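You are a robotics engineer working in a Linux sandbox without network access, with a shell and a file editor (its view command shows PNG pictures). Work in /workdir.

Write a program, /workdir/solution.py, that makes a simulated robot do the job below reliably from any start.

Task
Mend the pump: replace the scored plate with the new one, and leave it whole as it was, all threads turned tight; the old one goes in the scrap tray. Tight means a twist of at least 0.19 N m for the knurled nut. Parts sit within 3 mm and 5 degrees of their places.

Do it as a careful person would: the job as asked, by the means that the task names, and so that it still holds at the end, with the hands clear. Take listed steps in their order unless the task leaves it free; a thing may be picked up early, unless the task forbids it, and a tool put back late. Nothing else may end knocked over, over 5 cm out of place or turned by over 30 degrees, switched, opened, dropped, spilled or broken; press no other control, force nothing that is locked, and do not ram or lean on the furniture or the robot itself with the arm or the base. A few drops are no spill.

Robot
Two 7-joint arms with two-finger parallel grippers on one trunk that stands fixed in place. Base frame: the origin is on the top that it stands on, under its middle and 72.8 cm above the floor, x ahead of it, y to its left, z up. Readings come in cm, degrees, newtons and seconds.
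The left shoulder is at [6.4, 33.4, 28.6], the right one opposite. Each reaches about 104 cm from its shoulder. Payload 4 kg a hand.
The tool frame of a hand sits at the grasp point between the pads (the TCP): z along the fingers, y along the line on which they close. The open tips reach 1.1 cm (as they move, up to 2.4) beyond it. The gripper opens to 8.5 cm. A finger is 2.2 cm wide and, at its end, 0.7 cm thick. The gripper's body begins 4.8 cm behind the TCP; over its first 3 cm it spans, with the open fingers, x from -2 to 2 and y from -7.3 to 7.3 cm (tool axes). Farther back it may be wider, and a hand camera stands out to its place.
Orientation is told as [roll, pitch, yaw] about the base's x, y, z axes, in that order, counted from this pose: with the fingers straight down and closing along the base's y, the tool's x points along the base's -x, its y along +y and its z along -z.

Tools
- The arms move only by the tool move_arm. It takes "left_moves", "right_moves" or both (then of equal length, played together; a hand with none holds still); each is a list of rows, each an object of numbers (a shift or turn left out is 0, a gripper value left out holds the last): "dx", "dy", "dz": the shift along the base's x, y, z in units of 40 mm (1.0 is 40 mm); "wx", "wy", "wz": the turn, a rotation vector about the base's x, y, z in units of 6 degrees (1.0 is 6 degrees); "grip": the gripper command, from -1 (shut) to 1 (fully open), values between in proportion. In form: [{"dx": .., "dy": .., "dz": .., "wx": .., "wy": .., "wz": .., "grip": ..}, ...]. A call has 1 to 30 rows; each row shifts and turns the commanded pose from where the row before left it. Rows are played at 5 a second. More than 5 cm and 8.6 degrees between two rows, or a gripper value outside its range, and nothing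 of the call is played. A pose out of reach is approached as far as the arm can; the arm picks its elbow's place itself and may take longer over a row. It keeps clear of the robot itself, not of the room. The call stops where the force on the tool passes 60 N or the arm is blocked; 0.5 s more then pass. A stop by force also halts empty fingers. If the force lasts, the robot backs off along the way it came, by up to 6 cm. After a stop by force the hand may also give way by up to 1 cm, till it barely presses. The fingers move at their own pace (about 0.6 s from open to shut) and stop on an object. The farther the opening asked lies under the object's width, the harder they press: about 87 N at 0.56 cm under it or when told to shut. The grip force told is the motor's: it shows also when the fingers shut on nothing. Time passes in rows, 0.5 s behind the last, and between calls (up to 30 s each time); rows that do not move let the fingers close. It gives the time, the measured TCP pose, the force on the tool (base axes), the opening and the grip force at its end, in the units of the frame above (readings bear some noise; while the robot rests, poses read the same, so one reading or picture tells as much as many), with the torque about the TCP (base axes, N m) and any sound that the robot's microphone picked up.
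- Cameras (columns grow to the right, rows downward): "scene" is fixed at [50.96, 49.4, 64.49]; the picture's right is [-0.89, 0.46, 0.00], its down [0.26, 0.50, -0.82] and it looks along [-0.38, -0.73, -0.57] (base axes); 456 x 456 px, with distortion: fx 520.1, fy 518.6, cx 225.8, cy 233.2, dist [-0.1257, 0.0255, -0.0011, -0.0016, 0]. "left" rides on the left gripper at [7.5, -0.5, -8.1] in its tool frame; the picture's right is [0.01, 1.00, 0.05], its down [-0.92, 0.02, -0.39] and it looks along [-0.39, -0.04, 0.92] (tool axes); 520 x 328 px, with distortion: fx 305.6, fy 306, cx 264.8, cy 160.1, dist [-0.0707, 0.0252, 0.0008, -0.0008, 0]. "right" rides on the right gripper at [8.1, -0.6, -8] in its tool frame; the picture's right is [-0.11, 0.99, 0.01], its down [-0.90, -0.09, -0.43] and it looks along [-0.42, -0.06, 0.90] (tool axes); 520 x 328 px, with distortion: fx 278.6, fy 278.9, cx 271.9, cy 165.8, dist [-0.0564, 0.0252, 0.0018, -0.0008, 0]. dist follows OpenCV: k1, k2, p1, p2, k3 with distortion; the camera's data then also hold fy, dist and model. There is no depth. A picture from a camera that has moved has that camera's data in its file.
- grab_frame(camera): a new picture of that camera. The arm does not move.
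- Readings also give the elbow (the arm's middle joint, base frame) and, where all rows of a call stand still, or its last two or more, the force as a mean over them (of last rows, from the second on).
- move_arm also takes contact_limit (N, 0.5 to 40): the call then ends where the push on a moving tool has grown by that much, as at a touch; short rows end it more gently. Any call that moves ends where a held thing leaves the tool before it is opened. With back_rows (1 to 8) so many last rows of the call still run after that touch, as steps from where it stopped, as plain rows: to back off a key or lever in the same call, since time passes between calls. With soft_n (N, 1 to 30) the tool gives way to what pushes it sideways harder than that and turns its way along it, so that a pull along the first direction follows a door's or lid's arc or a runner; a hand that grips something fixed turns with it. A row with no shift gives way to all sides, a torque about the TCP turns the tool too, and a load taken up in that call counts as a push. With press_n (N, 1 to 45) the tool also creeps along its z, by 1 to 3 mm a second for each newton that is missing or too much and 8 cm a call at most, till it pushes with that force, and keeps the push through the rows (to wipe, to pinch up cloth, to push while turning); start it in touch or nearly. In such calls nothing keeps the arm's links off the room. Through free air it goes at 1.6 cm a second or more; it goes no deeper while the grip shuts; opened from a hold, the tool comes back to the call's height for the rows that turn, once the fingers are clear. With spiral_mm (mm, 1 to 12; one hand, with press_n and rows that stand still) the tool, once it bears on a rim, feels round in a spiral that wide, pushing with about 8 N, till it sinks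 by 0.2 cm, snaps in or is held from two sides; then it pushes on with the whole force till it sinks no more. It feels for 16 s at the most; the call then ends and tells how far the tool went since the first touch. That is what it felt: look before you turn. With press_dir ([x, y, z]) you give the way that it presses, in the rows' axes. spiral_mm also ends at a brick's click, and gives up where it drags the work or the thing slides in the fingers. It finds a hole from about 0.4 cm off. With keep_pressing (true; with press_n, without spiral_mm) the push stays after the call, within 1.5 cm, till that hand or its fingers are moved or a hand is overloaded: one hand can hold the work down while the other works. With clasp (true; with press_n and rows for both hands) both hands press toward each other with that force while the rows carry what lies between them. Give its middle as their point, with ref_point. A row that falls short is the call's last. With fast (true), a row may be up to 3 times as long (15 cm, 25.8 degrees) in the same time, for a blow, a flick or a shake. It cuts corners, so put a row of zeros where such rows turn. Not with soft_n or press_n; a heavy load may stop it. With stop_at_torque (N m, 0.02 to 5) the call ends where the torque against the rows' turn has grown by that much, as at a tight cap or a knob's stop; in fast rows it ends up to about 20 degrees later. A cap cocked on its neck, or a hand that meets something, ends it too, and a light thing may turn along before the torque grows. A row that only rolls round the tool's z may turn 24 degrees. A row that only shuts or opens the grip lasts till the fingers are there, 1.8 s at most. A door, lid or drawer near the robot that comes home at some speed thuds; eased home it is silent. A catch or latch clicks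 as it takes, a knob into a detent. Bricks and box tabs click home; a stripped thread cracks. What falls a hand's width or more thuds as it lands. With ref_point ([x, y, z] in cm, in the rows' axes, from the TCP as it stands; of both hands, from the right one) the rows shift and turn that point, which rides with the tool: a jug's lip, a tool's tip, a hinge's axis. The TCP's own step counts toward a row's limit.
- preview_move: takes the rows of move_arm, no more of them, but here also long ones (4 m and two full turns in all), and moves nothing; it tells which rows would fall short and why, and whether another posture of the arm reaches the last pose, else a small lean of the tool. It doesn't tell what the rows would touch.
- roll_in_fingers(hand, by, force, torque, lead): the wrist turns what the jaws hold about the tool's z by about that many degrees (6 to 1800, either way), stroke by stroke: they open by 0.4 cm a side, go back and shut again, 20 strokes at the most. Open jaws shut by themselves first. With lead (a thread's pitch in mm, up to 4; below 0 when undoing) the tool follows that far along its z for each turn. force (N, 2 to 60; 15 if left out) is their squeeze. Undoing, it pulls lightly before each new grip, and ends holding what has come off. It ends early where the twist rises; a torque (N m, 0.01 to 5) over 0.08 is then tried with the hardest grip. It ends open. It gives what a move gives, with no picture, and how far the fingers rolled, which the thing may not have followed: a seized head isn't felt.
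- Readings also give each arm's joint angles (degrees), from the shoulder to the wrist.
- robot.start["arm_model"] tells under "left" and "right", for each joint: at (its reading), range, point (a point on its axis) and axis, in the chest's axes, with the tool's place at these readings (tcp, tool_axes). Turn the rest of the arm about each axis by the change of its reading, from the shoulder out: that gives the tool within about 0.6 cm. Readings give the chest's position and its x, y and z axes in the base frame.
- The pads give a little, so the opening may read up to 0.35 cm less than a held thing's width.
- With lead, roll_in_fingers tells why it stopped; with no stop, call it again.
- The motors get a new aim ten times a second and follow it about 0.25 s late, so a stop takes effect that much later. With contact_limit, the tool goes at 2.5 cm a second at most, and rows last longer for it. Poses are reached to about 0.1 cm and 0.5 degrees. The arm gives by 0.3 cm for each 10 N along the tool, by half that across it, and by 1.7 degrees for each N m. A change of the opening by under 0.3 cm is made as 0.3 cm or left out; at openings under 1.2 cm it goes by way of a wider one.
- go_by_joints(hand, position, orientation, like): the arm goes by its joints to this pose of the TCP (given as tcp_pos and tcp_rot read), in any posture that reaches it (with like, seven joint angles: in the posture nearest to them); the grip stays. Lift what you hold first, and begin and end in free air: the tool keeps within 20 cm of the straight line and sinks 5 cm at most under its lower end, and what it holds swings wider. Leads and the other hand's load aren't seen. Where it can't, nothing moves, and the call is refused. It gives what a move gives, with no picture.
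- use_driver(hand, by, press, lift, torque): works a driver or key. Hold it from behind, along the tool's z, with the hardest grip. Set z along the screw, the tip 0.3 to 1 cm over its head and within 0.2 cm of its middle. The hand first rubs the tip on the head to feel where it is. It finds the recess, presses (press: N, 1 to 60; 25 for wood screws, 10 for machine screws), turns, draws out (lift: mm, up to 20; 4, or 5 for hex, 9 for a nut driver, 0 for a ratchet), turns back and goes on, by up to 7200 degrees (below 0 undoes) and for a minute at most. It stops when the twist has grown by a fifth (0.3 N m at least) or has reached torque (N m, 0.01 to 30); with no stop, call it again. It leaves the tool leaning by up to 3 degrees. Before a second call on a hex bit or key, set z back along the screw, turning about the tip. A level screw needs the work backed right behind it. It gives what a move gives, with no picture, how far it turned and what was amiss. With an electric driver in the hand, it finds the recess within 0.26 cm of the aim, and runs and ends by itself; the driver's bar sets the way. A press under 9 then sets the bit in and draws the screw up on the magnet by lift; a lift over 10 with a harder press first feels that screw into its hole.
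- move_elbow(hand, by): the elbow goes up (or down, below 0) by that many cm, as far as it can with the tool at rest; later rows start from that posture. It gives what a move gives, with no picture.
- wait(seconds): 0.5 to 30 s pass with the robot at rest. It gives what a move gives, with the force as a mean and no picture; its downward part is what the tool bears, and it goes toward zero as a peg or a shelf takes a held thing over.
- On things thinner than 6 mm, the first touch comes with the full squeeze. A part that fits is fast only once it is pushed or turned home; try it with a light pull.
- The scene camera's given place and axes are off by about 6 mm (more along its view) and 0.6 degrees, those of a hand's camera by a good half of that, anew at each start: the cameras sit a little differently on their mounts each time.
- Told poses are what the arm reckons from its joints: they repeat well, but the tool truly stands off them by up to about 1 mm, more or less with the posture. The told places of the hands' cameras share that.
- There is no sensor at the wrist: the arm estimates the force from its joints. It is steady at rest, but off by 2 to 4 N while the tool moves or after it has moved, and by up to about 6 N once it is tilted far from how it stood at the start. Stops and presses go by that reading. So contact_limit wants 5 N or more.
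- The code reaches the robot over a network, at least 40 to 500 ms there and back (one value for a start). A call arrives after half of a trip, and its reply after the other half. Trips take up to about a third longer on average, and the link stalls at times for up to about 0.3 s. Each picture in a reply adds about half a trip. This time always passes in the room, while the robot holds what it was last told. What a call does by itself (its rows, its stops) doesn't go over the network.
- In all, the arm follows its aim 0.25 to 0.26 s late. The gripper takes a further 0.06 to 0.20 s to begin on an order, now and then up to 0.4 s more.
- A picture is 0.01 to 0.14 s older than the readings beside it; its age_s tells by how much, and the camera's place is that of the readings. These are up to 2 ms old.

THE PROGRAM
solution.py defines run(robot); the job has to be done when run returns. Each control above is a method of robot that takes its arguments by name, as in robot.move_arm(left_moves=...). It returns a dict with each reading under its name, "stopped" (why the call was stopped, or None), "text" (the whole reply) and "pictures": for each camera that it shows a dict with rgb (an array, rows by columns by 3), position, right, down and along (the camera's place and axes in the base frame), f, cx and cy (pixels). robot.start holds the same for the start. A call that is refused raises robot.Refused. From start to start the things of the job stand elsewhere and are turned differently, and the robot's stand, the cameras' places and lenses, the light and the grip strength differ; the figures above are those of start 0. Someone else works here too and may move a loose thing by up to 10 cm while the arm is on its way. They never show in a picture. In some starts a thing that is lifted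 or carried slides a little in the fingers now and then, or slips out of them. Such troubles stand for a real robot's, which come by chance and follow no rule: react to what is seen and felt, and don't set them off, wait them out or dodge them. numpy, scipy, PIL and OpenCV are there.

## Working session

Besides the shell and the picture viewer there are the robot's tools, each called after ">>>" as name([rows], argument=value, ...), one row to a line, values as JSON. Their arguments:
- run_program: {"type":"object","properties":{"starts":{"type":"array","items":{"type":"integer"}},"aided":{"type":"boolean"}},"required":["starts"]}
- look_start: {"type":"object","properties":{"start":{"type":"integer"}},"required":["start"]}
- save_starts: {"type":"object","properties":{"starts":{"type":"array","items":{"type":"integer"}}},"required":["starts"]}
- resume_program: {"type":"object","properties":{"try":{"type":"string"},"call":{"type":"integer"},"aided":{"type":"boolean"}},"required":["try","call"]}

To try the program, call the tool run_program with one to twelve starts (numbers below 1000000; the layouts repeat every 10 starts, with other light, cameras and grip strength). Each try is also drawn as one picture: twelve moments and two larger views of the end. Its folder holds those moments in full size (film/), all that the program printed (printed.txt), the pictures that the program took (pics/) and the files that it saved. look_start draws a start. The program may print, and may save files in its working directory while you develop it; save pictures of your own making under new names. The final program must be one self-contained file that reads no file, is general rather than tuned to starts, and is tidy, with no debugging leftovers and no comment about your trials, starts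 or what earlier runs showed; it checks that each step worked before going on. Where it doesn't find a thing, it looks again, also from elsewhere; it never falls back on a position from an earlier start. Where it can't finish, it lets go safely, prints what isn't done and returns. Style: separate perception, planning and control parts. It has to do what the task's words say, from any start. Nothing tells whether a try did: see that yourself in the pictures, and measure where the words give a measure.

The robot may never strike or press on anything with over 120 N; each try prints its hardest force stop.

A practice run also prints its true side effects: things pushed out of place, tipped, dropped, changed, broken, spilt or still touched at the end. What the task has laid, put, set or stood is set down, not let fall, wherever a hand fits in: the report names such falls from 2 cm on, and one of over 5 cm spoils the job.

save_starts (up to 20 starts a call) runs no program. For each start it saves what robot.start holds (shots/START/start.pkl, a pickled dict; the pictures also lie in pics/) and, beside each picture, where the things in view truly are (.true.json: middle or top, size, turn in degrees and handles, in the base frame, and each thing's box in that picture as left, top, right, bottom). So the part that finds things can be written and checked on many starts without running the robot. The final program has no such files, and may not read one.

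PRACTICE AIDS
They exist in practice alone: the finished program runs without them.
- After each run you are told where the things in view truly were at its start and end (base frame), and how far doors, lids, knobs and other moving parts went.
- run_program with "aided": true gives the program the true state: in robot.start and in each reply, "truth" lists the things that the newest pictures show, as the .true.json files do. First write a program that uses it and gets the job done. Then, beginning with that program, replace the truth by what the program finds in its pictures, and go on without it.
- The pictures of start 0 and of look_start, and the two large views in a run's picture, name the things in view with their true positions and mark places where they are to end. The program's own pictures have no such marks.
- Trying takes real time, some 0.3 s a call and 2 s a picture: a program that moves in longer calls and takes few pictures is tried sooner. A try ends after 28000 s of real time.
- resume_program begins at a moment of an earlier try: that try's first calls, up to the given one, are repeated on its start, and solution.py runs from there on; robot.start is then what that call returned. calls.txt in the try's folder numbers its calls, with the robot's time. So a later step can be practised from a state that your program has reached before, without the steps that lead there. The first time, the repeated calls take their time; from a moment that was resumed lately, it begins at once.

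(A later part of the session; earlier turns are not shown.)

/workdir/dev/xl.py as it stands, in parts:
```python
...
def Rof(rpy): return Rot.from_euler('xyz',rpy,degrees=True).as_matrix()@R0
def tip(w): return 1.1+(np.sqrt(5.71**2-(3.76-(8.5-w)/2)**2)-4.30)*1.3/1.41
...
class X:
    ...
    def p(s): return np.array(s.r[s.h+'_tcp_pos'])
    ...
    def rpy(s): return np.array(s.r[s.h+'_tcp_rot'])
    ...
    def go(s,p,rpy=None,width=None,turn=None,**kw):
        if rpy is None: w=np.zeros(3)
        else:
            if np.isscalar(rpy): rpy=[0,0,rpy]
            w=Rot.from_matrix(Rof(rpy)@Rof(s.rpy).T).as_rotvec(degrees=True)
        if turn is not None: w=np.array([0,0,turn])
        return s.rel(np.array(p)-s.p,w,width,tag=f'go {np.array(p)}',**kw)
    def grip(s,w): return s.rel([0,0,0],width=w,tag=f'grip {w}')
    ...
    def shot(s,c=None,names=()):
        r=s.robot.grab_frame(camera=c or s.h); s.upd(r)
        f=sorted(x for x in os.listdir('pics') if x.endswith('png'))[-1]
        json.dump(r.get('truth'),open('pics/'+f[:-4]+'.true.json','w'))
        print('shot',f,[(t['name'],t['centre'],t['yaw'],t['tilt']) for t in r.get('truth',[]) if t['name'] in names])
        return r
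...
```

View /workdir/dev/a.png

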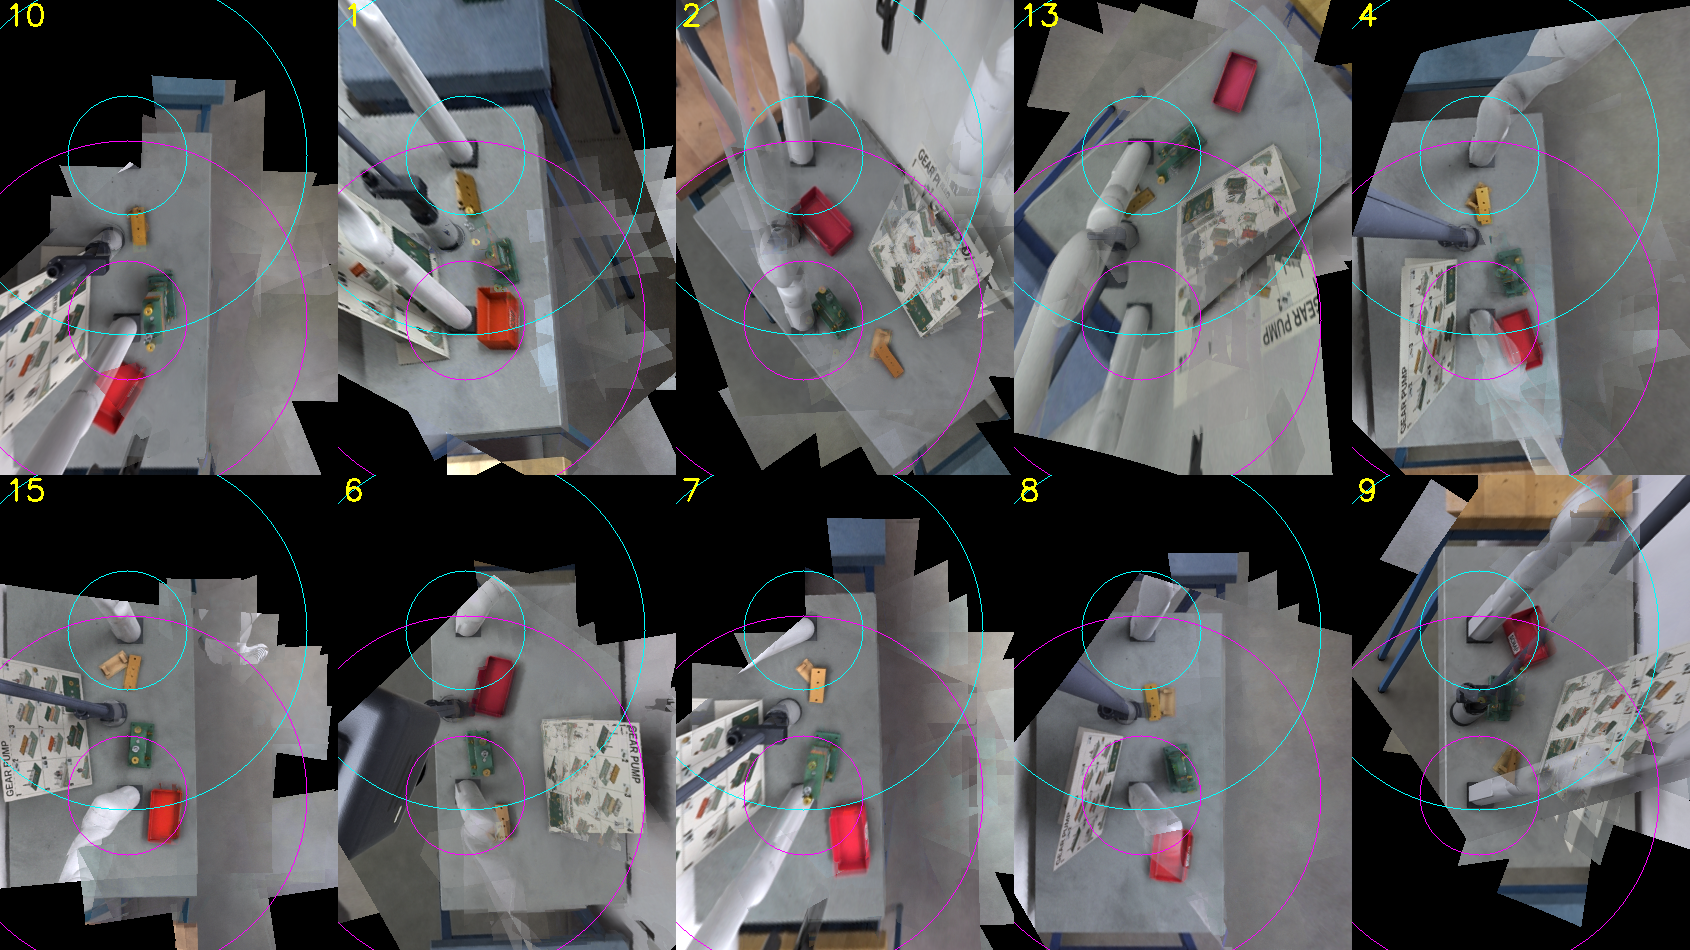

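```bash
cd /workdir; cat > solution.py <<'EOF'
import sys; sys.path.insert(0,'/workdir/dev')
from xl import *
def run(robot):
    sys.stdout=open('log.txt','w',buffering=1); t0=time.time()
    x=X(robot,'left')
    x.go([28,-8,25],turn=94); x.shot(); x.shot('scene'); x.go([20,-14,25],94); x.shot()
    TZ=x.truth['pump base']['foot_top_z'][0]
    first={k:np.array(v['centre']) for k,v in x.truth.items()}
    def rel(name,tag):
        x.shot(); t=x.truth[name]; R=Rof(x.rpy)
        print('REL',name,tag,x.r['time'],R.T@(np.array(t['centre'])-x.p),'yaw',round(t['yaw']-x.rpy[2]),'tilt',t['tilt'],'w',x.r['left_grip_width'],x.r['left_gripper_force'],t['centre'])
    for name,w,spots,dz in (('shaft coupling',2.6,[(27,-4),(27,8)],1.0),('new plate',4.8,[(27,-3),(29,-2)],0.1)):
        for k in range(4):
            t=x.truth[name]; c=t['centre']; yaw=94 if w<3 else (t['yaw']%180)
            x.go([*x.p[:2],15],yaw); x.go([c[0],c[1],15],yaw,width=w+1.6); x.shot(); t=x.truth[name]
            if np.linalg.norm(np.array(c)-t['centre'])>0.3: print('MOVED',name,x.r['time'],c,t)
            c=t['centre']; yaw=94 if w<3 else (t['yaw']%180); x.go([c[0],c[1],15],yaw)
            if t['tilt']>20 or c[2]<-3: print('TIPPED',t); break
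            z=t['centre'][2]-t['size'][2]/2+dz+tip(w)
            x.go([c[0],c[1],z],yaw); x.grip(w-(0.35 if k%2 else 0.7)); rel(name,'grip')
            x.go([c[0],c[1],15],yaw,step=1.5); rel(name,'lift')
            s=spots[k%2]; x.go([*s,15],94,step=1); rel(name,'carry')
            x.go([*s,TZ+dz+tip(w)+1.5],94); rel(name,'low'); x.rel([0,0,-2],contact_limit=6,step=0.3); x.grip(w+1.6); x.rel([0,0,6]); x.shot()
    x.go([28,-8,25],94); x.shot(); x.shot('scene')
    for k,v in first.items():
        if np.linalg.norm(v-x.truth[k]['centre'])>0.3 and k in('scrap tray','plate rest','pump leaflet','pump base'): print('MOVED',k,v,x.truth[k])
    print('real',time.time()-t0)
EOF
```

```text
(no output)
```

>>> run_program(starts=[20,30,40,50,60,70,80,90,100,110,120,130], aided=true)

```text
start 20: the program ran to its end; ended at 187 s after 144 calls; force stops 0; side effects: none; picture: runs/009_start20/film.png
truly, at the start (base frame, cm): new plate middle [12.1, 4.7, 1.0], turned 94.0 degrees; gear case middle [20.1, -22.8, 4.2], turned 94.0 degrees; idler gear middle [20.0, -21.4, 5.1], turned 112.0 degrees; seal plate middle [20.1, -22.8, 5.3], turned 94.0 degrees; pump cover middle [20.1, -22.8, 6.2], turned 94.0 degrees; shaft coupling middle [20.2, -24.3, 8.4], turned 94.0 degrees; knurled nut middle [20.5, -28.8, 7.7], turned 158.0 degrees; knurled nut middle [19.7, -16.9, 7.7], turned -59.0 degrees; scored plate middle [20.1, -22.8, 3.1], turned 94.0 degrees; scrap tray top [3.8, -57.4, -0.5], turned 59.0 degrees
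truly, at the end (base frame, cm): new plate middle [29.0, -2.1, -0.5], turned 94.0 degrees; gear case middle [20.1, -22.8, 4.2], turned 94.0 degrees; drive gear middle [20.2, -24.3, 6.3], turned 94.0 degrees; idler gear middle [20.0, -21.4, 5.1], turned 112.0 degrees; seal plate middle [20.1, -22.8, 5.3], turned 94.0 degrees; pump cover middle [20.1, -22.8, 6.2], turned 94.0 degrees; shaft coupling middle [26.9, 8.0, 0.8], turned 94.0 degrees; knurled nut middle [20.5, -28.8, 7.7], turned 158.0 degrees; knurled nut middle [19.7, -16.9, 7.7], turned -59.0 degrees; scored plate middle [20.1, -22.8, 3.1], turned 94.0 degrees; scrap tray top [3.8, -57.4, -0.5], turned 59.0 degrees; pump base middle [20.1, -22.8, 3.7], turned 94.0 degrees; plate rest middle [10.6, 7.7, -0.1], turned 117.0 degrees

start 30: the program ran to its end; ended at 168 s after 144 calls; force stops 0; side effects: none; picture: runs/009_start30/film.png
truly, at the start (base frame, cm): new plate middle [12.1, 4.7, 1.0], turned 94.0 degrees; gear case middle [20.1, -22.8, 4.2], turned 94.0 degrees; seal plate middle [20.1, -22.8, 5.3], turned 94.0 degrees; pump cover middle [20.1, -22.8, 6.2], turned 94.0 degrees; shaft coupling middle [20.2, -24.3, 8.4], turned 94.0 degrees; knurled nut middle [20.5, -28.8, 7.7], turned 158.0 degrees; knurled nut middle [19.7, -16.9, 7.7], turned -59.0 degrees; scored plate middle [20.1, -22.8, 3.1], turned 94.0 degrees; scrap tray top [3.8, -57.4, -0.5], turned 59.0 degrees; pump base middle [20.1, -22.8, 3.7], turned 94.0 degrees
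truly, at the end (base frame, cm): new plate middle [29.0, -2.1, -0.5], turned 94.0 degrees; gear case middle [20.1, -22.8, 4.2], turned 94.0 degrees; drive gear middle [20.2, -24.3, 6.3], turned 94.0 degrees; idler gear middle [20.0, -21.4, 5.1], turned 112.0 degrees; seal plate middle [20.1, -22.8, 5.3], turned 94.0 degrees; pump cover middle [20.1, -22.8, 6.2], turned 94.0 degrees; shaft coupling middle [27.1, 7.9, 0.8], turned 94.0 degrees; knurled nut middle [20.5, -28.8, 7.7], turned 158.0 degrees; knurled nut middle [19.7, -16.9, 7.7], turned -59.0 degrees; scored plate middle [20.1, -22.8, 3.1], turned 94.0 degrees; scrap tray top [3.8, -57.4, -0.5], turned 59.0 degrees; pump base middle [20.1, -22.8, 3.7], turned 94.0 degrees; plate rest middle [10.5, 7.7, -0.1], turned 117.0 degrees

start 40: the program ran to its end; ended at 172 s after 144 calls; force stops 0; side effects: none; picture: runs/009_start40/film.png
truly, at the start (base frame, cm): new plate middle [12.1, 4.6, 1.0], turned 94.0 degrees; gear case middle [20.1, -22.9, 4.2], turned 94.0 degrees; seal plate middle [20.1, -22.9, 5.3], turned 94.0 degrees; pump cover middle [20.1, -22.9, 6.2], turned 94.0 degrees; shaft coupling middle [20.2, -24.3, 8.4], turned 94.0 degrees; knurled nut middle [20.5, -28.8, 7.7], turned 158.0 degrees; knurled nut middle [19.7, -16.9, 7.7], turned -59.0 degrees; scored plate middle [20.1, -22.9, 3.1], turned 94.0 degrees; scrap tray top [3.7, -57.5, -0.5], turned 59.0 degrees
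truly, at the end (base frame, cm): new plate middle [29.1, -2.1, -0.5], turned 94.0 degrees; gear case middle [20.1, -22.9, 4.2], turned 94.0 degrees; drive gear middle [20.2, -24.3, 6.3], turned 94.0 degrees; idler gear middle [20.0, -21.4, 5.1], turned 112.0 degrees; seal plate middle [20.1, -22.9, 5.3], turned 94.0 degrees; pump cover middle [20.1, -22.9, 6.2], turned 94.0 degrees; shaft coupling middle [27.0, 8.0, 0.8], turned 94.0 degrees; knurled nut middle [20.5, -28.8, 7.7], turned 158.0 degrees; knurled nut middle [19.7, -16.9, 7.7], turned -59.0 degrees; scored plate middle [20.1, -22.9, 3.1], turned 94.0 degrees; scrap tray top [3.7, -57.5, -0.5], turned 59.0 degrees; pump base middle [20.1, -22.9, 3.7], turned 94.0 degrees; plate rest middle [10.6, 7.6, -0.1], turned 117.0 degrees

start 50: the program ran to its end; ended at 188 s after 144 calls; force stops 0; side effects: none; picture: runs/009_start50/film.png
truly, at the start (base frame, cm): new plate middle [12.1, 4.7, 1.0], turned 94.0 degrees; gear case middle [20.1, -22.8, 4.2], turned 94.0 degrees; idler gear middle [20.0, -21.4, 5.1], turned 112.0 degrees; seal plate middle [20.1, -22.8, 5.3], turned 94.0 degrees; pump cover middle [20.1, -22.8, 6.2], turned 94.0 degrees; shaft coupling middle [20.2, -24.3, 8.4], turned 94.0 degrees; knurled nut middle [20.5, -28.8, 7.7], turned 158.0 degrees; knurled nut middle [19.7, -16.9, 7.7], turned -59.0 degrees; scored plate middle [20.1, -22.8, 3.1], turned 94.0 degrees; scrap tray top [3.8, -57.4, -0.5], turned 59.0 degrees; pump base middle [20.1, -22.8, 3.7], turned 94.0 degrees
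truly, at the end (base frame, cm): new plate middle [29.1, -2.0, -0.5], turned 94.0 degrees; gear case middle [20.1, -22.8, 4.2], turned 94.0 degrees; drive gear middle [20.2, -24.3, 6.3], turned 94.0 degrees; idler gear middle [20.0, -21.4, 5.1], turned 112.0 degrees; seal plate middle [20.1, -22.8, 5.3], turned 94.0 degrees; pump cover middle [20.1, -22.8, 6.2], turned 94.0 degrees; shaft coupling middle [27.1, 8.0, 0.8], turned 94.0 degrees; knurled nut middle [19.7, -16.9, 7.7], turned -59.0 degrees; scored plate middle [20.1, -22.8, 3.1], turned 94.0 degrees; pump base middle [20.1, -22.8, 3.7], turned 94.0 degrees; plate rest middle [10.6, 7.7, -0.1], turned 117.0 degrees

start 60: the program ran to its end; ended at 150 s after 131 calls; force stops 0; side effects: none; picture: runs/009_start60/film.png
truly, at the start (base frame, cm): new plate middle [12.1, 4.6, 1.0], turned 94.0 degrees; gear case middle [20.1, -22.9, 4.2], turned 94.0 degrees; idler gear middle [20.0, -21.4, 5.1], turned 112.0 degrees; seal plate middle [20.1, -22.9, 5.3], turned 94.0 degrees; pump cover middle [20.1, -22.9, 6.2], turned 94.0 degrees; shaft coupling middle [20.2, -24.3, 8.4], turned 94.0 degrees; knurled nut middle [20.5, -28.8, 7.7], turned 158.0 degrees; knurled nut middle [19.7, -16.9, 7.7], turned -59.0 degrees; scored plate middle [20.1, -22.9, 3.1], turned 94.0 degrees; scrap tray top [3.7, -57.5, -0.5], turned 59.0 degrees; pump base middle [20.1, -22.9, 3.7], turned 94.0 degrees
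truly, at the end (base frame, cm): new plate middle [29.0, -2.0, -0.5], turned 94.0 degrees; gear case middle [20.1, -22.9, 4.2], turned 94.0 degrees; drive gear middle [20.2, -24.4, 6.3], turned 94.0 degrees; idler gear middle [20.0, -21.4, 5.1], turned 112.0 degrees; seal plate middle [20.1, -22.9, 5.3], turned 94.0 degrees; pump cover middle [20.1, -22.9, 6.2], turned 94.0 degrees; shaft coupling middle [30.1, 16.6, 0.4], turned 119.0 degrees; knurled nut middle [19.7, -16.9, 7.7], turned -59.0 degrees; scored plate middle [20.1, -22.9, 3.1], turned 94.0 degrees; scrap tray top [3.7, -57.5, -0.5], turned 59.0 degrees; pump base middle [20.1, -22.9, 3.7], turned 94.0 degrees; plate rest middle [10.6, 7.6, -0.1], turned 117.0 degrees

start 70: the program ran to its end; ended at 183 s after 144 calls; force stops 0; side effects: none; picture: runs/009_start70/film.png
truly, at the start (base frame, cm): new plate middle [12.1, 4.7, 1.0], turned 94.0 degrees; gear case middle [20.1, -22.8, 4.2], turned 94.0 degrees; idler gear middle [20.0, -21.4, 5.1], turned 112.0 degrees; seal plate middle [20.1, -22.8, 5.3], turned 94.0 degrees; pump cover middle [20.1, -22.8, 6.2], turned 94.0 degrees; shaft coupling middle [20.2, -24.3, 8.4], turned 94.0 degrees; knurled nut middle [20.5, -28.8, 7.7], turned 158.0 degrees; knurled nut middle [19.7, -16.9, 7.7], turned -59.0 degrees; scored plate middle [20.1, -22.8, 3.1], turned 94.0 degrees; scrap tray top [3.8, -57.4, -0.5], turned 59.0 degrees
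truly, at the end (base frame, cm): new plate middle [22.0, -1.6, -0.5], turned 96.0 degrees; gear case middle [20.1, -22.8, 4.2], turned 94.0 degrees; drive gear middle [20.2, -24.3, 6.3], turned 94.0 degrees; idler gear middle [20.0, -21.4, 5.1], turned 112.0 degrees; seal plate middle [20.1, -22.8, 5.3], turned 94.0 degrees; pump cover middle [20.1, -22.8, 6.2], turned 94.0 degrees; shaft coupling middle [27.0, 8.0, 0.8], turned 94.0 degrees; knurled nut middle [20.5, -28.8, 7.7], turned 158.0 degrees; knurled nut middle [19.7, -16.9, 7.7], turned -59.0 degrees; scored plate middle [20.1, -22.8, 3.1], turned 94.0 degrees; pump base middle [20.1, -22.8, 3.7], turned 94.0 degrees; plate rest middle [10.6, 7.7, -0.1], turned 117.0 degrees

start 80: the program ran to its end; ended at 197 s after 144 calls; force stops 0; side effects: none; picture: runs/009_start80/film.png
truly, at the start (base frame, cm): new plate middle [12.1, 4.6, 1.0], turned 94.0 degrees; gear case middle [20.1, -22.9, 4.2], turned 94.0 degrees; seal plate middle [20.1, -22.9, 5.3], turned 94.0 degrees; pump cover middle [20.1, -22.9, 6.2], turned 94.0 degrees; shaft coupling middle [20.2, -24.3, 8.4], turned 94.0 degrees; knurled nut middle [20.5, -28.8, 7.7], turned 158.0 degrees; knurled nut middle [19.7, -16.9, 7.7], turned -59.0 degrees; scored plate middle [20.1, -22.9, 3.1], turned 94.0 degrees; scrap tray top [3.7, -57.5, -0.5], turned 59.0 degrees
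truly, at the end (base frame, cm): new plate middle [29.0, -2.1, -0.5], turned 95.0 degrees; gear case middle [20.1, -22.9, 4.2], turned 94.0 degrees; drive gear middle [20.2, -24.3, 6.3], turned 94.0 degrees; idler gear middle [20.0, -21.4, 5.1], turned 112.0 degrees; seal plate middle [20.1, -22.9, 5.3], turned 94.0 degrees; pump cover middle [20.1, -22.9, 6.2], turned 94.0 degrees; shaft coupling middle [27.1, 8.1, 0.8], turned 94.0 degrees; knurled nut middle [20.5, -28.8, 7.7], turned 158.0 degrees; knurled nut middle [19.7, -16.9, 7.7], turned -59.0 degrees; scored plate middle [20.1, -22.9, 3.1], turned 94.0 degrees; scrap tray top [3.7, -57.5, -0.5], turned 59.0 degrees; pump base middle [20.1, -22.9, 3.7], turned 94.0 degrees; plate rest middle [10.6, 7.6, -0.1], turned 117.0 degrees

start 90: the program ran to its end; ended at 179 s after 144 calls; force stops 0; side effects: none; picture: runs/009_start90/film.png
truly, at the start (base frame, cm): new plate middle [12.1, 4.7, 1.0], turned 94.0 degrees; gear case middle [20.1, -22.8, 4.2], turned 94.0 degrees; idler gear middle [20.0, -21.4, 5.1], turned 112.0 degrees; seal plate middle [20.1, -22.8, 5.3], turned 94.0 degrees; pump cover middle [20.1, -22.8, 6.2], turned 94.0 degrees; shaft coupling middle [20.2, -24.3, 8.4], turned 94.0 degrees; knurled nut middle [20.5, -28.8, 7.7], turned 158.0 degrees; knurled nut middle [19.7, -16.9, 7.7], turned -59.0 degrees; scored plate middle [20.1, -22.8, 3.1], turned 94.0 degrees; scrap tray top [3.8, -57.4, -0.5], turned 59.0 degrees
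truly, at the end (base frame, cm): new plate middle [28.9, -2.0, -0.5], turned 94.0 degrees; gear case middle [20.1, -22.8, 4.2], turned 94.0 degrees; idler gear middle [20.0, -21.4, 5.1], turned 112.0 degrees; seal plate middle [20.1, -22.8, 5.3], turned 94.0 degrees; pump cover middle [20.1, -22.8, 6.2], turned 94.0 degrees; shaft coupling middle [10.8, 0.2, 0.4], turned -43.0 degrees; knurled nut middle [19.7, -16.9, 7.7], turned -59.0 degrees; scored plate middle [20.1, -22.8, 3.1], turned 94.0 degrees; pump base middle [20.1, -22.8, 3.7], turned 94.0 degrees; plate rest middle [10.6, 7.7, -0.1], turned 117.0 degrees

start 100: the program ran to its end; ended at 198 s after 144 calls; force stops 0; side effects: none; picture: runs/009_start100/film.png
truly, at the start (base frame, cm): new plate middle [12.1, 4.7, 1.0], turned 94.0 degrees; gear case middle [20.1, -22.8, 4.2], turned 94.0 degrees; seal plate middle [20.1, -22.8, 5.3], turned 94.0 degrees; pump cover middle [20.1, -22.8, 6.2], turned 94.0 degrees; shaft coupling middle [20.2, -24.3, 8.4], turned 94.0 degrees; knurled nut middle [20.5, -28.8, 7.7], turned 158.0 degrees; knurled nut middle [19.7, -16.9, 7.7], turned -59.0 degrees; scored plate middle [20.1, -22.8, 3.1], turned 94.0 degrees; scrap tray top [3.8, -57.4, -0.5], turned 59.0 degrees
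truly, at the end (base frame, cm): new plate middle [29.0, -2.0, -0.5], turned 94.0 degrees; gear case middle [20.1, -22.8, 4.2], turned 94.0 degrees; drive gear middle [20.3, -24.3, 6.3], turned 94.0 degrees; seal plate middle [20.1, -22.8, 5.3], turned 94.0 degrees; pump cover middle [20.1, -22.8, 6.2], turned 94.0 degrees; shaft coupling middle [27.0, 8.0, 0.8], turned 95.0 degrees; knurled nut middle [20.5, -28.8, 7.7], turned 158.0 degrees; knurled nut middle [19.7, -16.9, 7.7], turned -59.0 degrees; scored plate middle [20.1, -22.8, 3.1], turned 94.0 degrees; scrap tray top [3.8, -57.4, -0.5], turned 59.0 degrees; pump base middle [20.1, -22.8, 3.7], turned 94.0 degrees; plate rest middle [10.6, 7.7, -0.1], turned 117.0 degrees

start 110: the program ran to its end; ended at 185 s after 131 calls; force stops 0; side effects: none; picture: runs/009_start110/film.png
truly, at the start (base frame, cm): new plate middle [12.1, 4.7, 1.0], turned 94.0 degrees; gear case middle [20.1, -22.8, 4.2], turned 94.0 degrees; seal plate middle [20.1, -22.8, 5.3], turned 94.0 degrees; pump cover middle [20.1, -22.8, 6.2], turned 94.0 degrees; shaft coupling middle [20.2, -24.3, 8.4], turned 94.0 degrees; knurled nut middle [20.5, -28.8, 7.7], turned 158.0 degrees; knurled nut middle [19.7, -16.9, 7.7], turned -59.0 degrees; scored plate middle [20.1, -22.8, 3.1], turned 94.0 degrees; pump base middle [20.1, -22.8, 3.7], turned 94.0 degrees
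truly, at the end (base frame, cm): new plate middle [29.0, -2.0, -0.5], turned 94.0 degrees; gear case middle [20.1, -22.8, 4.2], turned 94.0 degrees; seal plate middle [20.1, -22.8, 5.3], turned 94.0 degrees; pump cover middle [20.1, -22.8, 6.2], turned 94.0 degrees; shaft coupling middle [23.5, 15.1, 0.4], turned 9.0 degrees; knurled nut middle [19.7, -16.9, 7.7], turned -59.0 degrees; scored plate middle [20.1, -22.8, 3.1], turned 94.0 degrees; pump base middle [20.1, -22.8, 3.7], turned 94.0 degrees; plate rest middle [10.6, 7.6, -0.1], turned 117.0 degrees

start 120: the program ran to its end; ended at 173 s after 144 calls; force stops 0; side effects: none; picture: runs/009_start120/film.png
truly, at the start (base frame, cm): new plate middle [12.1, 4.6, 1.0], turned 94.0 degrees; gear case middle [20.1, -22.9, 4.2], turned 94.0 degrees; seal plate middle [20.1, -22.9, 5.3], turned 94.0 degrees; pump cover middle [20.1, -22.9, 6.2], turned 94.0 degrees; shaft coupling middle [20.2, -24.3, 8.4], turned 94.0 degrees; knurled nut middle [20.5, -28.8, 7.7], turned 158.0 degrees; knurled nut middle [19.7, -16.9, 7.7], turned -59.0 degrees; scored plate middle [20.1, -22.9, 3.1], turned 94.0 degrees
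truly, at the end (base frame, cm): new plate middle [29.0, -2.0, -0.5], turned 94.0 degrees; gear case middle [20.1, -22.9, 4.2], turned 94.0 degrees; drive gear middle [20.2, -24.3, 6.3], turned 94.0 degrees; seal plate middle [20.1, -22.9, 5.3], turned 94.0 degrees; pump cover middle [20.1, -22.9, 6.2], turned 94.0 degrees; shaft coupling middle [27.0, 7.9, 0.8], turned 93.0 degrees; knurled nut middle [20.5, -28.8, 7.7], turned 158.0 degrees; knurled nut middle [19.7, -16.9, 7.7], turned -59.0 degrees; scored plate middle [20.1, -22.9, 3.1], turned 94.0 degrees; scrap tray top [3.7, -57.5, -0.5], turned 59.0 degrees; pump base middle [20.1, -22.9, 3.7], turned 94.0 degrees; plate rest middle [10.6, 7.6, -0.1], turned 117.0 degrees

start 130: the program ran to its end; ended at 176 s after 144 calls; force stops 0; side effects: none; picture: runs/009_start130/film.png
truly, at the start (base frame, cm): new plate middle [12.1, 4.7, 1.0], turned 94.0 degrees; gear case middle [20.1, -22.8, 4.2], turned 94.0 degrees; idler gear middle [20.0, -21.4, 5.1], turned 112.0 degrees; seal plate middle [20.1, -22.8, 5.3], turned 94.0 degrees; pump cover middle [20.1, -22.8, 6.2], turned 94.0 degrees; shaft coupling middle [20.2, -24.3, 8.4], turned 94.0 degrees; knurled nut middle [20.5, -28.8, 7.7], turned 158.0 degrees; knurled nut middle [19.7, -16.9, 7.7], turned -59.0 degrees; scored plate middle [20.1, -22.8, 3.1], turned 94.0 degrees; scrap tray top [3.8, -57.4, -0.5], turned 59.0 degrees
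truly, at the end (base frame, cm): new plate middle [29.1, -2.1, -0.5], turned 94.0 degrees; gear case middle [20.1, -22.8, 4.2], turned 94.0 degrees; drive gear middle [20.2, -24.3, 6.3], turned 94.0 degrees; idler gear middle [20.0, -21.4, 5.1], turned 112.0 degrees; seal plate middle [20.1, -22.8, 5.3], turned 94.0 degrees; pump cover middle [20.1, -22.8, 6.2], turned 94.0 degrees; shaft coupling middle [27.0, 7.9, 0.8], turned 94.0 degrees; knurled nut middle [20.5, -28.8, 7.7], turned 158.0 degrees; knurled nut middle [19.7, -16.9, 7.7], turned -59.0 degrees; scored plate middle [20.1, -22.8, 3.1], turned 94.0 degrees; pump base middle [20.1, -22.8, 3.7], turned 94.0 degrees; plate rest middle [10.6, 7.7, -0.1], turned 117.0 degrees
```

```bash
cd /workdir; python3 - <<'EOF'
import glob,re,numpy as np
for f in sorted(glob.glob('runs/009*/log.txt')):
    print('==',f); prev=None
    for l in open(f):
        if l.startswith(('MOVED','TIPPED','real')) or 'left the' in l or 'sound' in l: print(l.strip()[:330])
        if l.startswith('REL'):
            v=np.array(re.search(r'\[(.*?)\]',l)[1].split(),float); t=int(re.search(r'tilt (\d+)',l)[1])
            if ' grip ' not in l and (np.abs(v-prev[0]).max()>0.16 or abs(t-prev[1])>1): print('  ',prev[2].strip()[4:90],'\n ->',l.strip()[4:])
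            prev=(v,t,l)
EOF
```

```text
== runs/009_start100/log.txt
real 256.6790454387665
== runs/009_start110/log.txt
70.9 go [27 -4 15] [27.01, 1.68, 14.94] [0.1, -0.2, 93.8] F [-0.1, 1.1, -0.7] M [-0.12, 0.19, 0.16] w 1.93 0.0 stopped in row 7 (left hand): the held thing left the tool; the commanded pose is now the  {'heard': 'thud'}
   shaft coupling lift 68.4 [0.06 0.03 1.83] yaw -11 tilt 1 w 2.52 32.8 [26.9, 7.8, 13.2] 
 -> shaft coupling carry 70.9 [-13.71   1.68  14.59] yaw -85 tilt 90 w 1.93 0.0 [24.4, 15.3, 0.4]
   shaft coupling carry 70.9 [-13.71   1.68  14.59] yaw -85 tilt 90 w 1.93 0.0 [24.4, 15. 
 -> shaft coupling low 73.5 [-19.27   2.21   3.65] yaw -85 tilt 90 w 1.93 0.1 [23.5, 15.1, 0.4]
TIPPED {'name': 'shaft coupling', 'centre': [23.5, 15.1, 0.4], 'size': [2.6, 2.6, 3.3], 'yaw': 9.0, 'tilt': 90, 'foot_top_z': [-1.4, 2.2]}
   new plate grip 142.4 [-7.05 -1.89  2.51] yaw -4 tilt 0 w 4.12 2.8 [30.8, 4.9, -0.5] 
 -> new plate lift 145.8 [-6.52 -2.77 14.86] yaw -4 tilt 0 w 4.08 0.1 [30.8, 4.9, -0.5]
   new plate lift 145.8 [-6.52 -2.77 14.86] yaw -4 tilt 0 w 4.08 0.1 [30.8, 4.9, -0.5] 
 -> new plate carry 147.9 [-7.66 -4.28 15.48] yaw -4 tilt 0 w 4.08 0.1 [30.8, 4.9, -0.5]
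   new plate carry 147.9 [-7.66 -4.28 15.48] yaw -4 tilt 0 w 4.08 0.1 [30.8, 4.9, -0.5] 
 -> new plate low 150.4 [-7.58 -4.35  3.4 ] yaw -4 tilt 0 w 4.08 0.1 [30.8, 4.9, -0.5]
real 217.81198859214783
== runs/009_start120/log.txt
real 234.6046278476715
== runs/009_start130/log.txt
real 226.67738580703735
== runs/009_start20/log.txt
real 244.45087838172913
== runs/009_start30/log.txt
138.4 go [29. -2. 15.] [29.0, -2.08, 8.53] [-0.1, 0.2, 94.0] F [1.0, 0.4, 0.0] M [-0.11, 0.13, -0.05] w 4.15 0.1 stopped in row 6 (left hand): the held thing left the tool; the commanded pose is now the
   new plate grip 136.7 [-0.1  -0.02  1.87] yaw 0 tilt 0 w 4.87 42.0 [29.0, -2.0, -0.5] 
 -> new plate lift 138.4 [-0.08 -0.49  9.03] yaw 4 tilt 0 w 4.15 0.1 [29.5, -2.0, -0.5]
   new plate lift 138.4 [-0.08 -0.49  9.03] yaw 4 tilt 0 w 4.15 0.1 [29.5, -2.0, -0.5] 
 -> new plate carry 140.7 [-0.8  -2.57 15.49] yaw 4 tilt 0 w 4.15 0.0 [29.5, -2.0, -0.5]
   new plate carry 140.7 [-0.8  -2.57 15.49] yaw 4 tilt 0 w 4.15 0.0 [29.5, -2.0, -0.5] 
 -> new plate low 142.7 [-0.86 -2.6   3.42] yaw 4 tilt 0 w 4.15 0.1 [29.5, -2.0, -0.5]
real 213.68509149551392
== runs/009_start40/log.txt
real 224.73716473579407
== runs/009_start50/log.txt
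152.4 go [29.1 -2.  15. ] [29.06, -1.86, 4.66] [0.1, 0.0, 93.8] F [0.1, 0.3, -0.7] M [0.02, -0.01, 0.03] w 3.84 0.1 stopped in row 3 (left hand): the held thing left the tool; the commanded pose is now the
   new plate grip 150.9 [ 4.68 -0.67  2.33] yaw 1 tilt 0 w 4.07 5.4 [30.2, -6.8, -0.5] 
 -> new plate lift 152.4 [ 4.9  -0.83  5.16] yaw 1 tilt 0 w 3.84 0.1 [30.2, -6.7, -0.5]
   new plate lift 152.4 [ 4.9  -0.83  5.16] yaw 1 tilt 0 w 3.84 0.1 [30.2, -6.7, -0.5] 
 -> new plate carry 155.9 [ 3.93 -3.   15.53] yaw 1 tilt 0 w 4.16 0.0 [30.2, -6.7, -0.5]
   new plate carry 155.9 [ 3.93 -3.   15.53] yaw 1 tilt 0 w 4.16 0.0 [30.2, -6.7, -0.5] 
 -> new plate low 158.2 [ 3.93 -2.9   3.35] yaw 1 tilt 0 w 4.16 0.2 [30.2, -6.7, -0.5]
real 235.34892392158508
== runs/009_start60/log.txt
55.7 go [27.1  7.9 15. ] [27.14, 7.9, 13.58] [-0.3, 0.1, 94.0] F [-1.2, 0.0, -0.5] M [0.04, -0.07, -0.16] w 1.89 0.1 stopped in row 9 (left hand): the held thing left the tool; the commanded pose is now the
   shaft coupling grip 53.4 [ 0.03 -0.08  1.79] yaw 0 tilt 0 w 2.57 28.9 [27.2, 7.9, 0.8] 
 -> shaft coupling lift 55.7 [-3.11 -6.02 13.11] yaw 21 tilt 91 w 1.89 0.1 [33.0, 11.4, 0.5]
   shaft coupling lift 55.7 [-3.11 -6.02 13.11] yaw 21 tilt 91 w 1.89 0.1 [33.0, 11.4, 0. 
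 -> shaft coupling carry 59.1 [-20.32  -4.5   14.65] yaw 25 tilt 90 w 1.89 0.0 [30.1, 16.6, 0.4]
   shaft coupling carry 59.1 [-20.32  -4.5   14.65] yaw 25 tilt 90 w 1.89 0.0 [30.1, 16.6 
 -> shaft coupling low 60.8 [-20.29  -4.52   3.66] yaw 25 tilt 90 w 1.89 0.1 [30.1, 16.6, 0.4]
TIPPED {'name': 'shaft coupling', 'centre': [30.1, 16.6, 0.4], 'size': [2.6, 2.6, 3.3], 'yaw': 119.0, 'tilt': 90, 'foot_top_z': [-1.2, 2.1]}
   new plate grip 118.0 [-0.2   4.39  2.44] yaw -5 tilt 0 w 4.2 3.3 [24.6, -2.3, -0.5] 
 -> new plate lift 120.7 [ 0.2   4.83 14.98] yaw -5 tilt 0 w 4.11 0.1 [24.6, -2.3, -0.5]
   new plate lift 120.7 [ 0.2   4.83 14.98] yaw -5 tilt 0 w 4.11 0.1 [24.6, -2.3, -0.5] 
 -> new plate carry 122.2 [-0.85  2.36 15.52] yaw -5 tilt 0 w 4.11 0.0 [24.6, -2.3, -0.5]
   new plate carry 122.2 [-0.85  2.36 15.52] yaw -5 tilt 0 w 4.11 0.0 [24.6, -2.3, -0.5] 
 -> new plate low 124.2 [-0.81  2.37  3.4 ] yaw -5 tilt 0 w 4.11 0.1 [24.6, -2.3, -0.5]
real 196.2724015712738
== runs/009_start70/log.txt
   new plate grip 167.4 [-2.09  4.82  2.42] yaw 2 tilt 0 w 4.52 3.2 [22.0, -1.6, -0.5] 
 -> new plate lift 170.4 [-1.44  5.14 15.  ] yaw 2 tilt 0 w 4.49 0.1 [22.0, -1.6, -0.5]
   new plate lift 170.4 [-1.44  5.14 15.  ] yaw 2 tilt 0 w 4.49 0.1 [22.0, -1.6, -0.5] 
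 -> new plate carry 172.2 [-0.83  7.05 15.38] yaw 2 tilt 0 w 4.49 0.0 [22.0, -1.6, -0.5]
   new plate carry 172.2 [-0.83  7.05 15.38] yaw 2 tilt 0 w 4.49 0.0 [22.0, -1.6, -0.5] 
 -> new plate low 174.5 [-0.78  6.98  3.4 ] yaw 2 tilt 0 w 4.49 0.0 [22.0, -1.6, -0.5]
real 231.1292097568512
== runs/009_start80/log.txt
real 259.35993480682373
== runs/009_start90/log.txt
81.0 go [27.  -4.2 15. ] [27.02, -4.23, 9.75] [0.2, 0.0, 94.0] F [0.3, 0.9, -1.3] M [-0.06, 0.05, -0.15] w 2.23 0.0 stopped in row 6 (left hand): the held thing left the tool; the commanded pose is now the
   shaft coupling grip 79.1 [-0.06  0.03  1.78] yaw 8 tilt 0 w 2.56 27.7 [26.9, -4.2, 0.8 
 -> shaft coupling lift 81.0 [4.88 4.24 9.36] yaw 42 tilt 90 w 2.23 0.0 [23.1, -9.4, 0.4]
   shaft coupling lift 81.0 [4.88 4.24 9.36] yaw 42 tilt 90 w 2.23 0.0 [23.1, -9.4, 0.4] 
 -> shaft coupling carry 84.9 [17.1   5.08 14.74] yaw 42 tilt 90 w 2.23 0.2 [23.1, -9.4, 0.4]
   shaft coupling carry 84.9 [17.1   5.08 14.74] yaw 42 tilt 90 w 2.23 0.2 [23.1, -9.4, 0 
 -> shaft coupling low 86.9 [17.06  5.04  3.65] yaw 42 tilt 90 w 2.23 0.1 [23.1, -9.4, 0.4]
real 230.88783192634583
```

```bash
cd /workdir; ls; ls dev runs; cat dev/xl.py
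```

```text
dev
pics
runs
shots
solution.py
start0
dev:
__pycache__
a.png
b.png
m1.png
m2.png
mont.py
ortho0.py
xl.py

runs:
002_start15
003_start0
004_start0
005_start0
006_start0
007_start0
008_start1
008_start10
008_start13
008_start15
008_start2
008_start4
008_start6
008_start7
008_start8
008_start9
009_start100
009_start110
009_start120
009_start130
009_start20
009_start30
009_start40
009_start50
009_start60
009_start70
009_start80
009_start90
import numpy as np, os, time, pickle, sys, json
from scipy.spatial.transform import Rotation as Rot
np.set_printoptions(precision=2,suppress=True)
R0=np.diag([-1.,1,-1])
def Rof(rpy): return Rot.from_euler('xyz',rpy,degrees=True).as_matrix()@R0
def tip(w): return 1.1+(np.sqrt(5.71**2-(3.76-(8.5-w)/2)**2)-4.30)*1.3/1.41
KNOWN=('tcp_pos','tcp_rot','ft_force','moment','grip_width','gripper_force','joint angles','elbow')
class X:
    def __init__(s,robot,h):
        s.robot=robot; s.h=h; s.r=robot.start; s.truth={}; s.log=[]
        if h+'_tcp_pos' not in s.r: s.r=robot.wait(seconds=0.5)
        s.upd(robot.start)
    def upd(s,r):
        n=0
        for t in r.get('truth',[]) or []:
            k=t['name']
            if k=='knurled nut': k+=str(n); n+=1
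            if 'centre' in t: s.truth[k]=t
    def show(s,tag,r):
        h=s.h; s.r=r
        extra={k:v for k,v in r.items() if not k.endswith(KNOWN) and k not in('text','truth','pictures','time','stopped','chest position','chest axes') and 'joints allow' not in k}
        print(f"{r['time']:.1f}",tag,r[h+'_tcp_pos'],r[h+'_tcp_rot'],'F',r[h+'_ft_force'],'M',r[h+'_moment'],'w',r[h+'_grip_width'],r[h+'_gripper_force'],(r['stopped'] or '')[:90],{k:v for k,v in extra.items() if 'mean force' not in k and not k.startswith('stopped')} or '')
        return r
    @property
    def p(s): return np.array(s.r[s.h+'_tcp_pos'])
    @property
    def rpy(s): return np.array(s.r[s.h+'_tcp_rot'])
    @property
    def q(s): return np.array(s.r[s.h+'_joint angles'])
    def rel(s,d,w=(0,0,0),width=None,step=3,tag='rel',still=1,**kw):
        d=np.array(d,float); w=np.array(w,float)
        n=int(max(1,np.ceil(np.linalg.norm(d)/step),np.ceil(np.linalg.norm(w)/8)))
        row=dict(dx=d[0]/n/4,dy=d[1]/n/4,dz=d[2]/n/4,wx=w[0]/n/6,wy=w[1]/n/6,wz=w[2]/n/6)
        if width is not None: row['grip']=width/4.25-1
        rows=[row]*n+[dict(dx=0)]*still
        while rows:
            r=s.robot.move_arm(**{s.h+'_moves':rows[:30]},**kw); rows=rows[30:]
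            if r['stopped']: break
        return s.show(tag,r)
    def go(s,p,rpy=None,width=None,turn=None,**kw):
        if rpy is None: w=np.zeros(3)
        else:
            if np.isscalar(rpy): rpy=[0,0,rpy]
            w=Rot.from_matrix(Rof(rpy)@Rof(s.rpy).T).as_rotvec(degrees=True)
        if turn is not None: w=np.array([0,0,turn])
        return s.rel(np.array(p)-s.p,w,width,tag=f'go {np.array(p)}',**kw)
    def grip(s,w): return s.rel([0,0,0],width=w,tag=f'grip {w}')
    def call(s,name,**kw): return s.show(name+str(kw),getattr(s.robot,name)(**kw))
    def shot(s,c=None,names=()):
        r=s.robot.grab_frame(camera=c or s.h); s.upd(r)
        f=sorted(x for x in os.listdir('pics') if x.endswith('png'))[-1]
        json.dump(r.get('truth'),open('pics/'+f[:-4]+'.true.json','w'))
        print('shot',f,[(t['name'],t['centre'],t['yaw'],t['tilt']) for t in r.get('truth',[]) if t['name'] in names])
        return r
    def roll(s,deg,dz=0,step=22,**kw):
        n=int(np.ceil(abs(deg)/step))
        rows=[dict(wz=deg/n/6,dz=dz/n/4)]*n+[dict(dx=0)]
        return s.show(f'roll {deg}',s.robot.move_arm(**{s.h+'_moves':rows},**kw))
```

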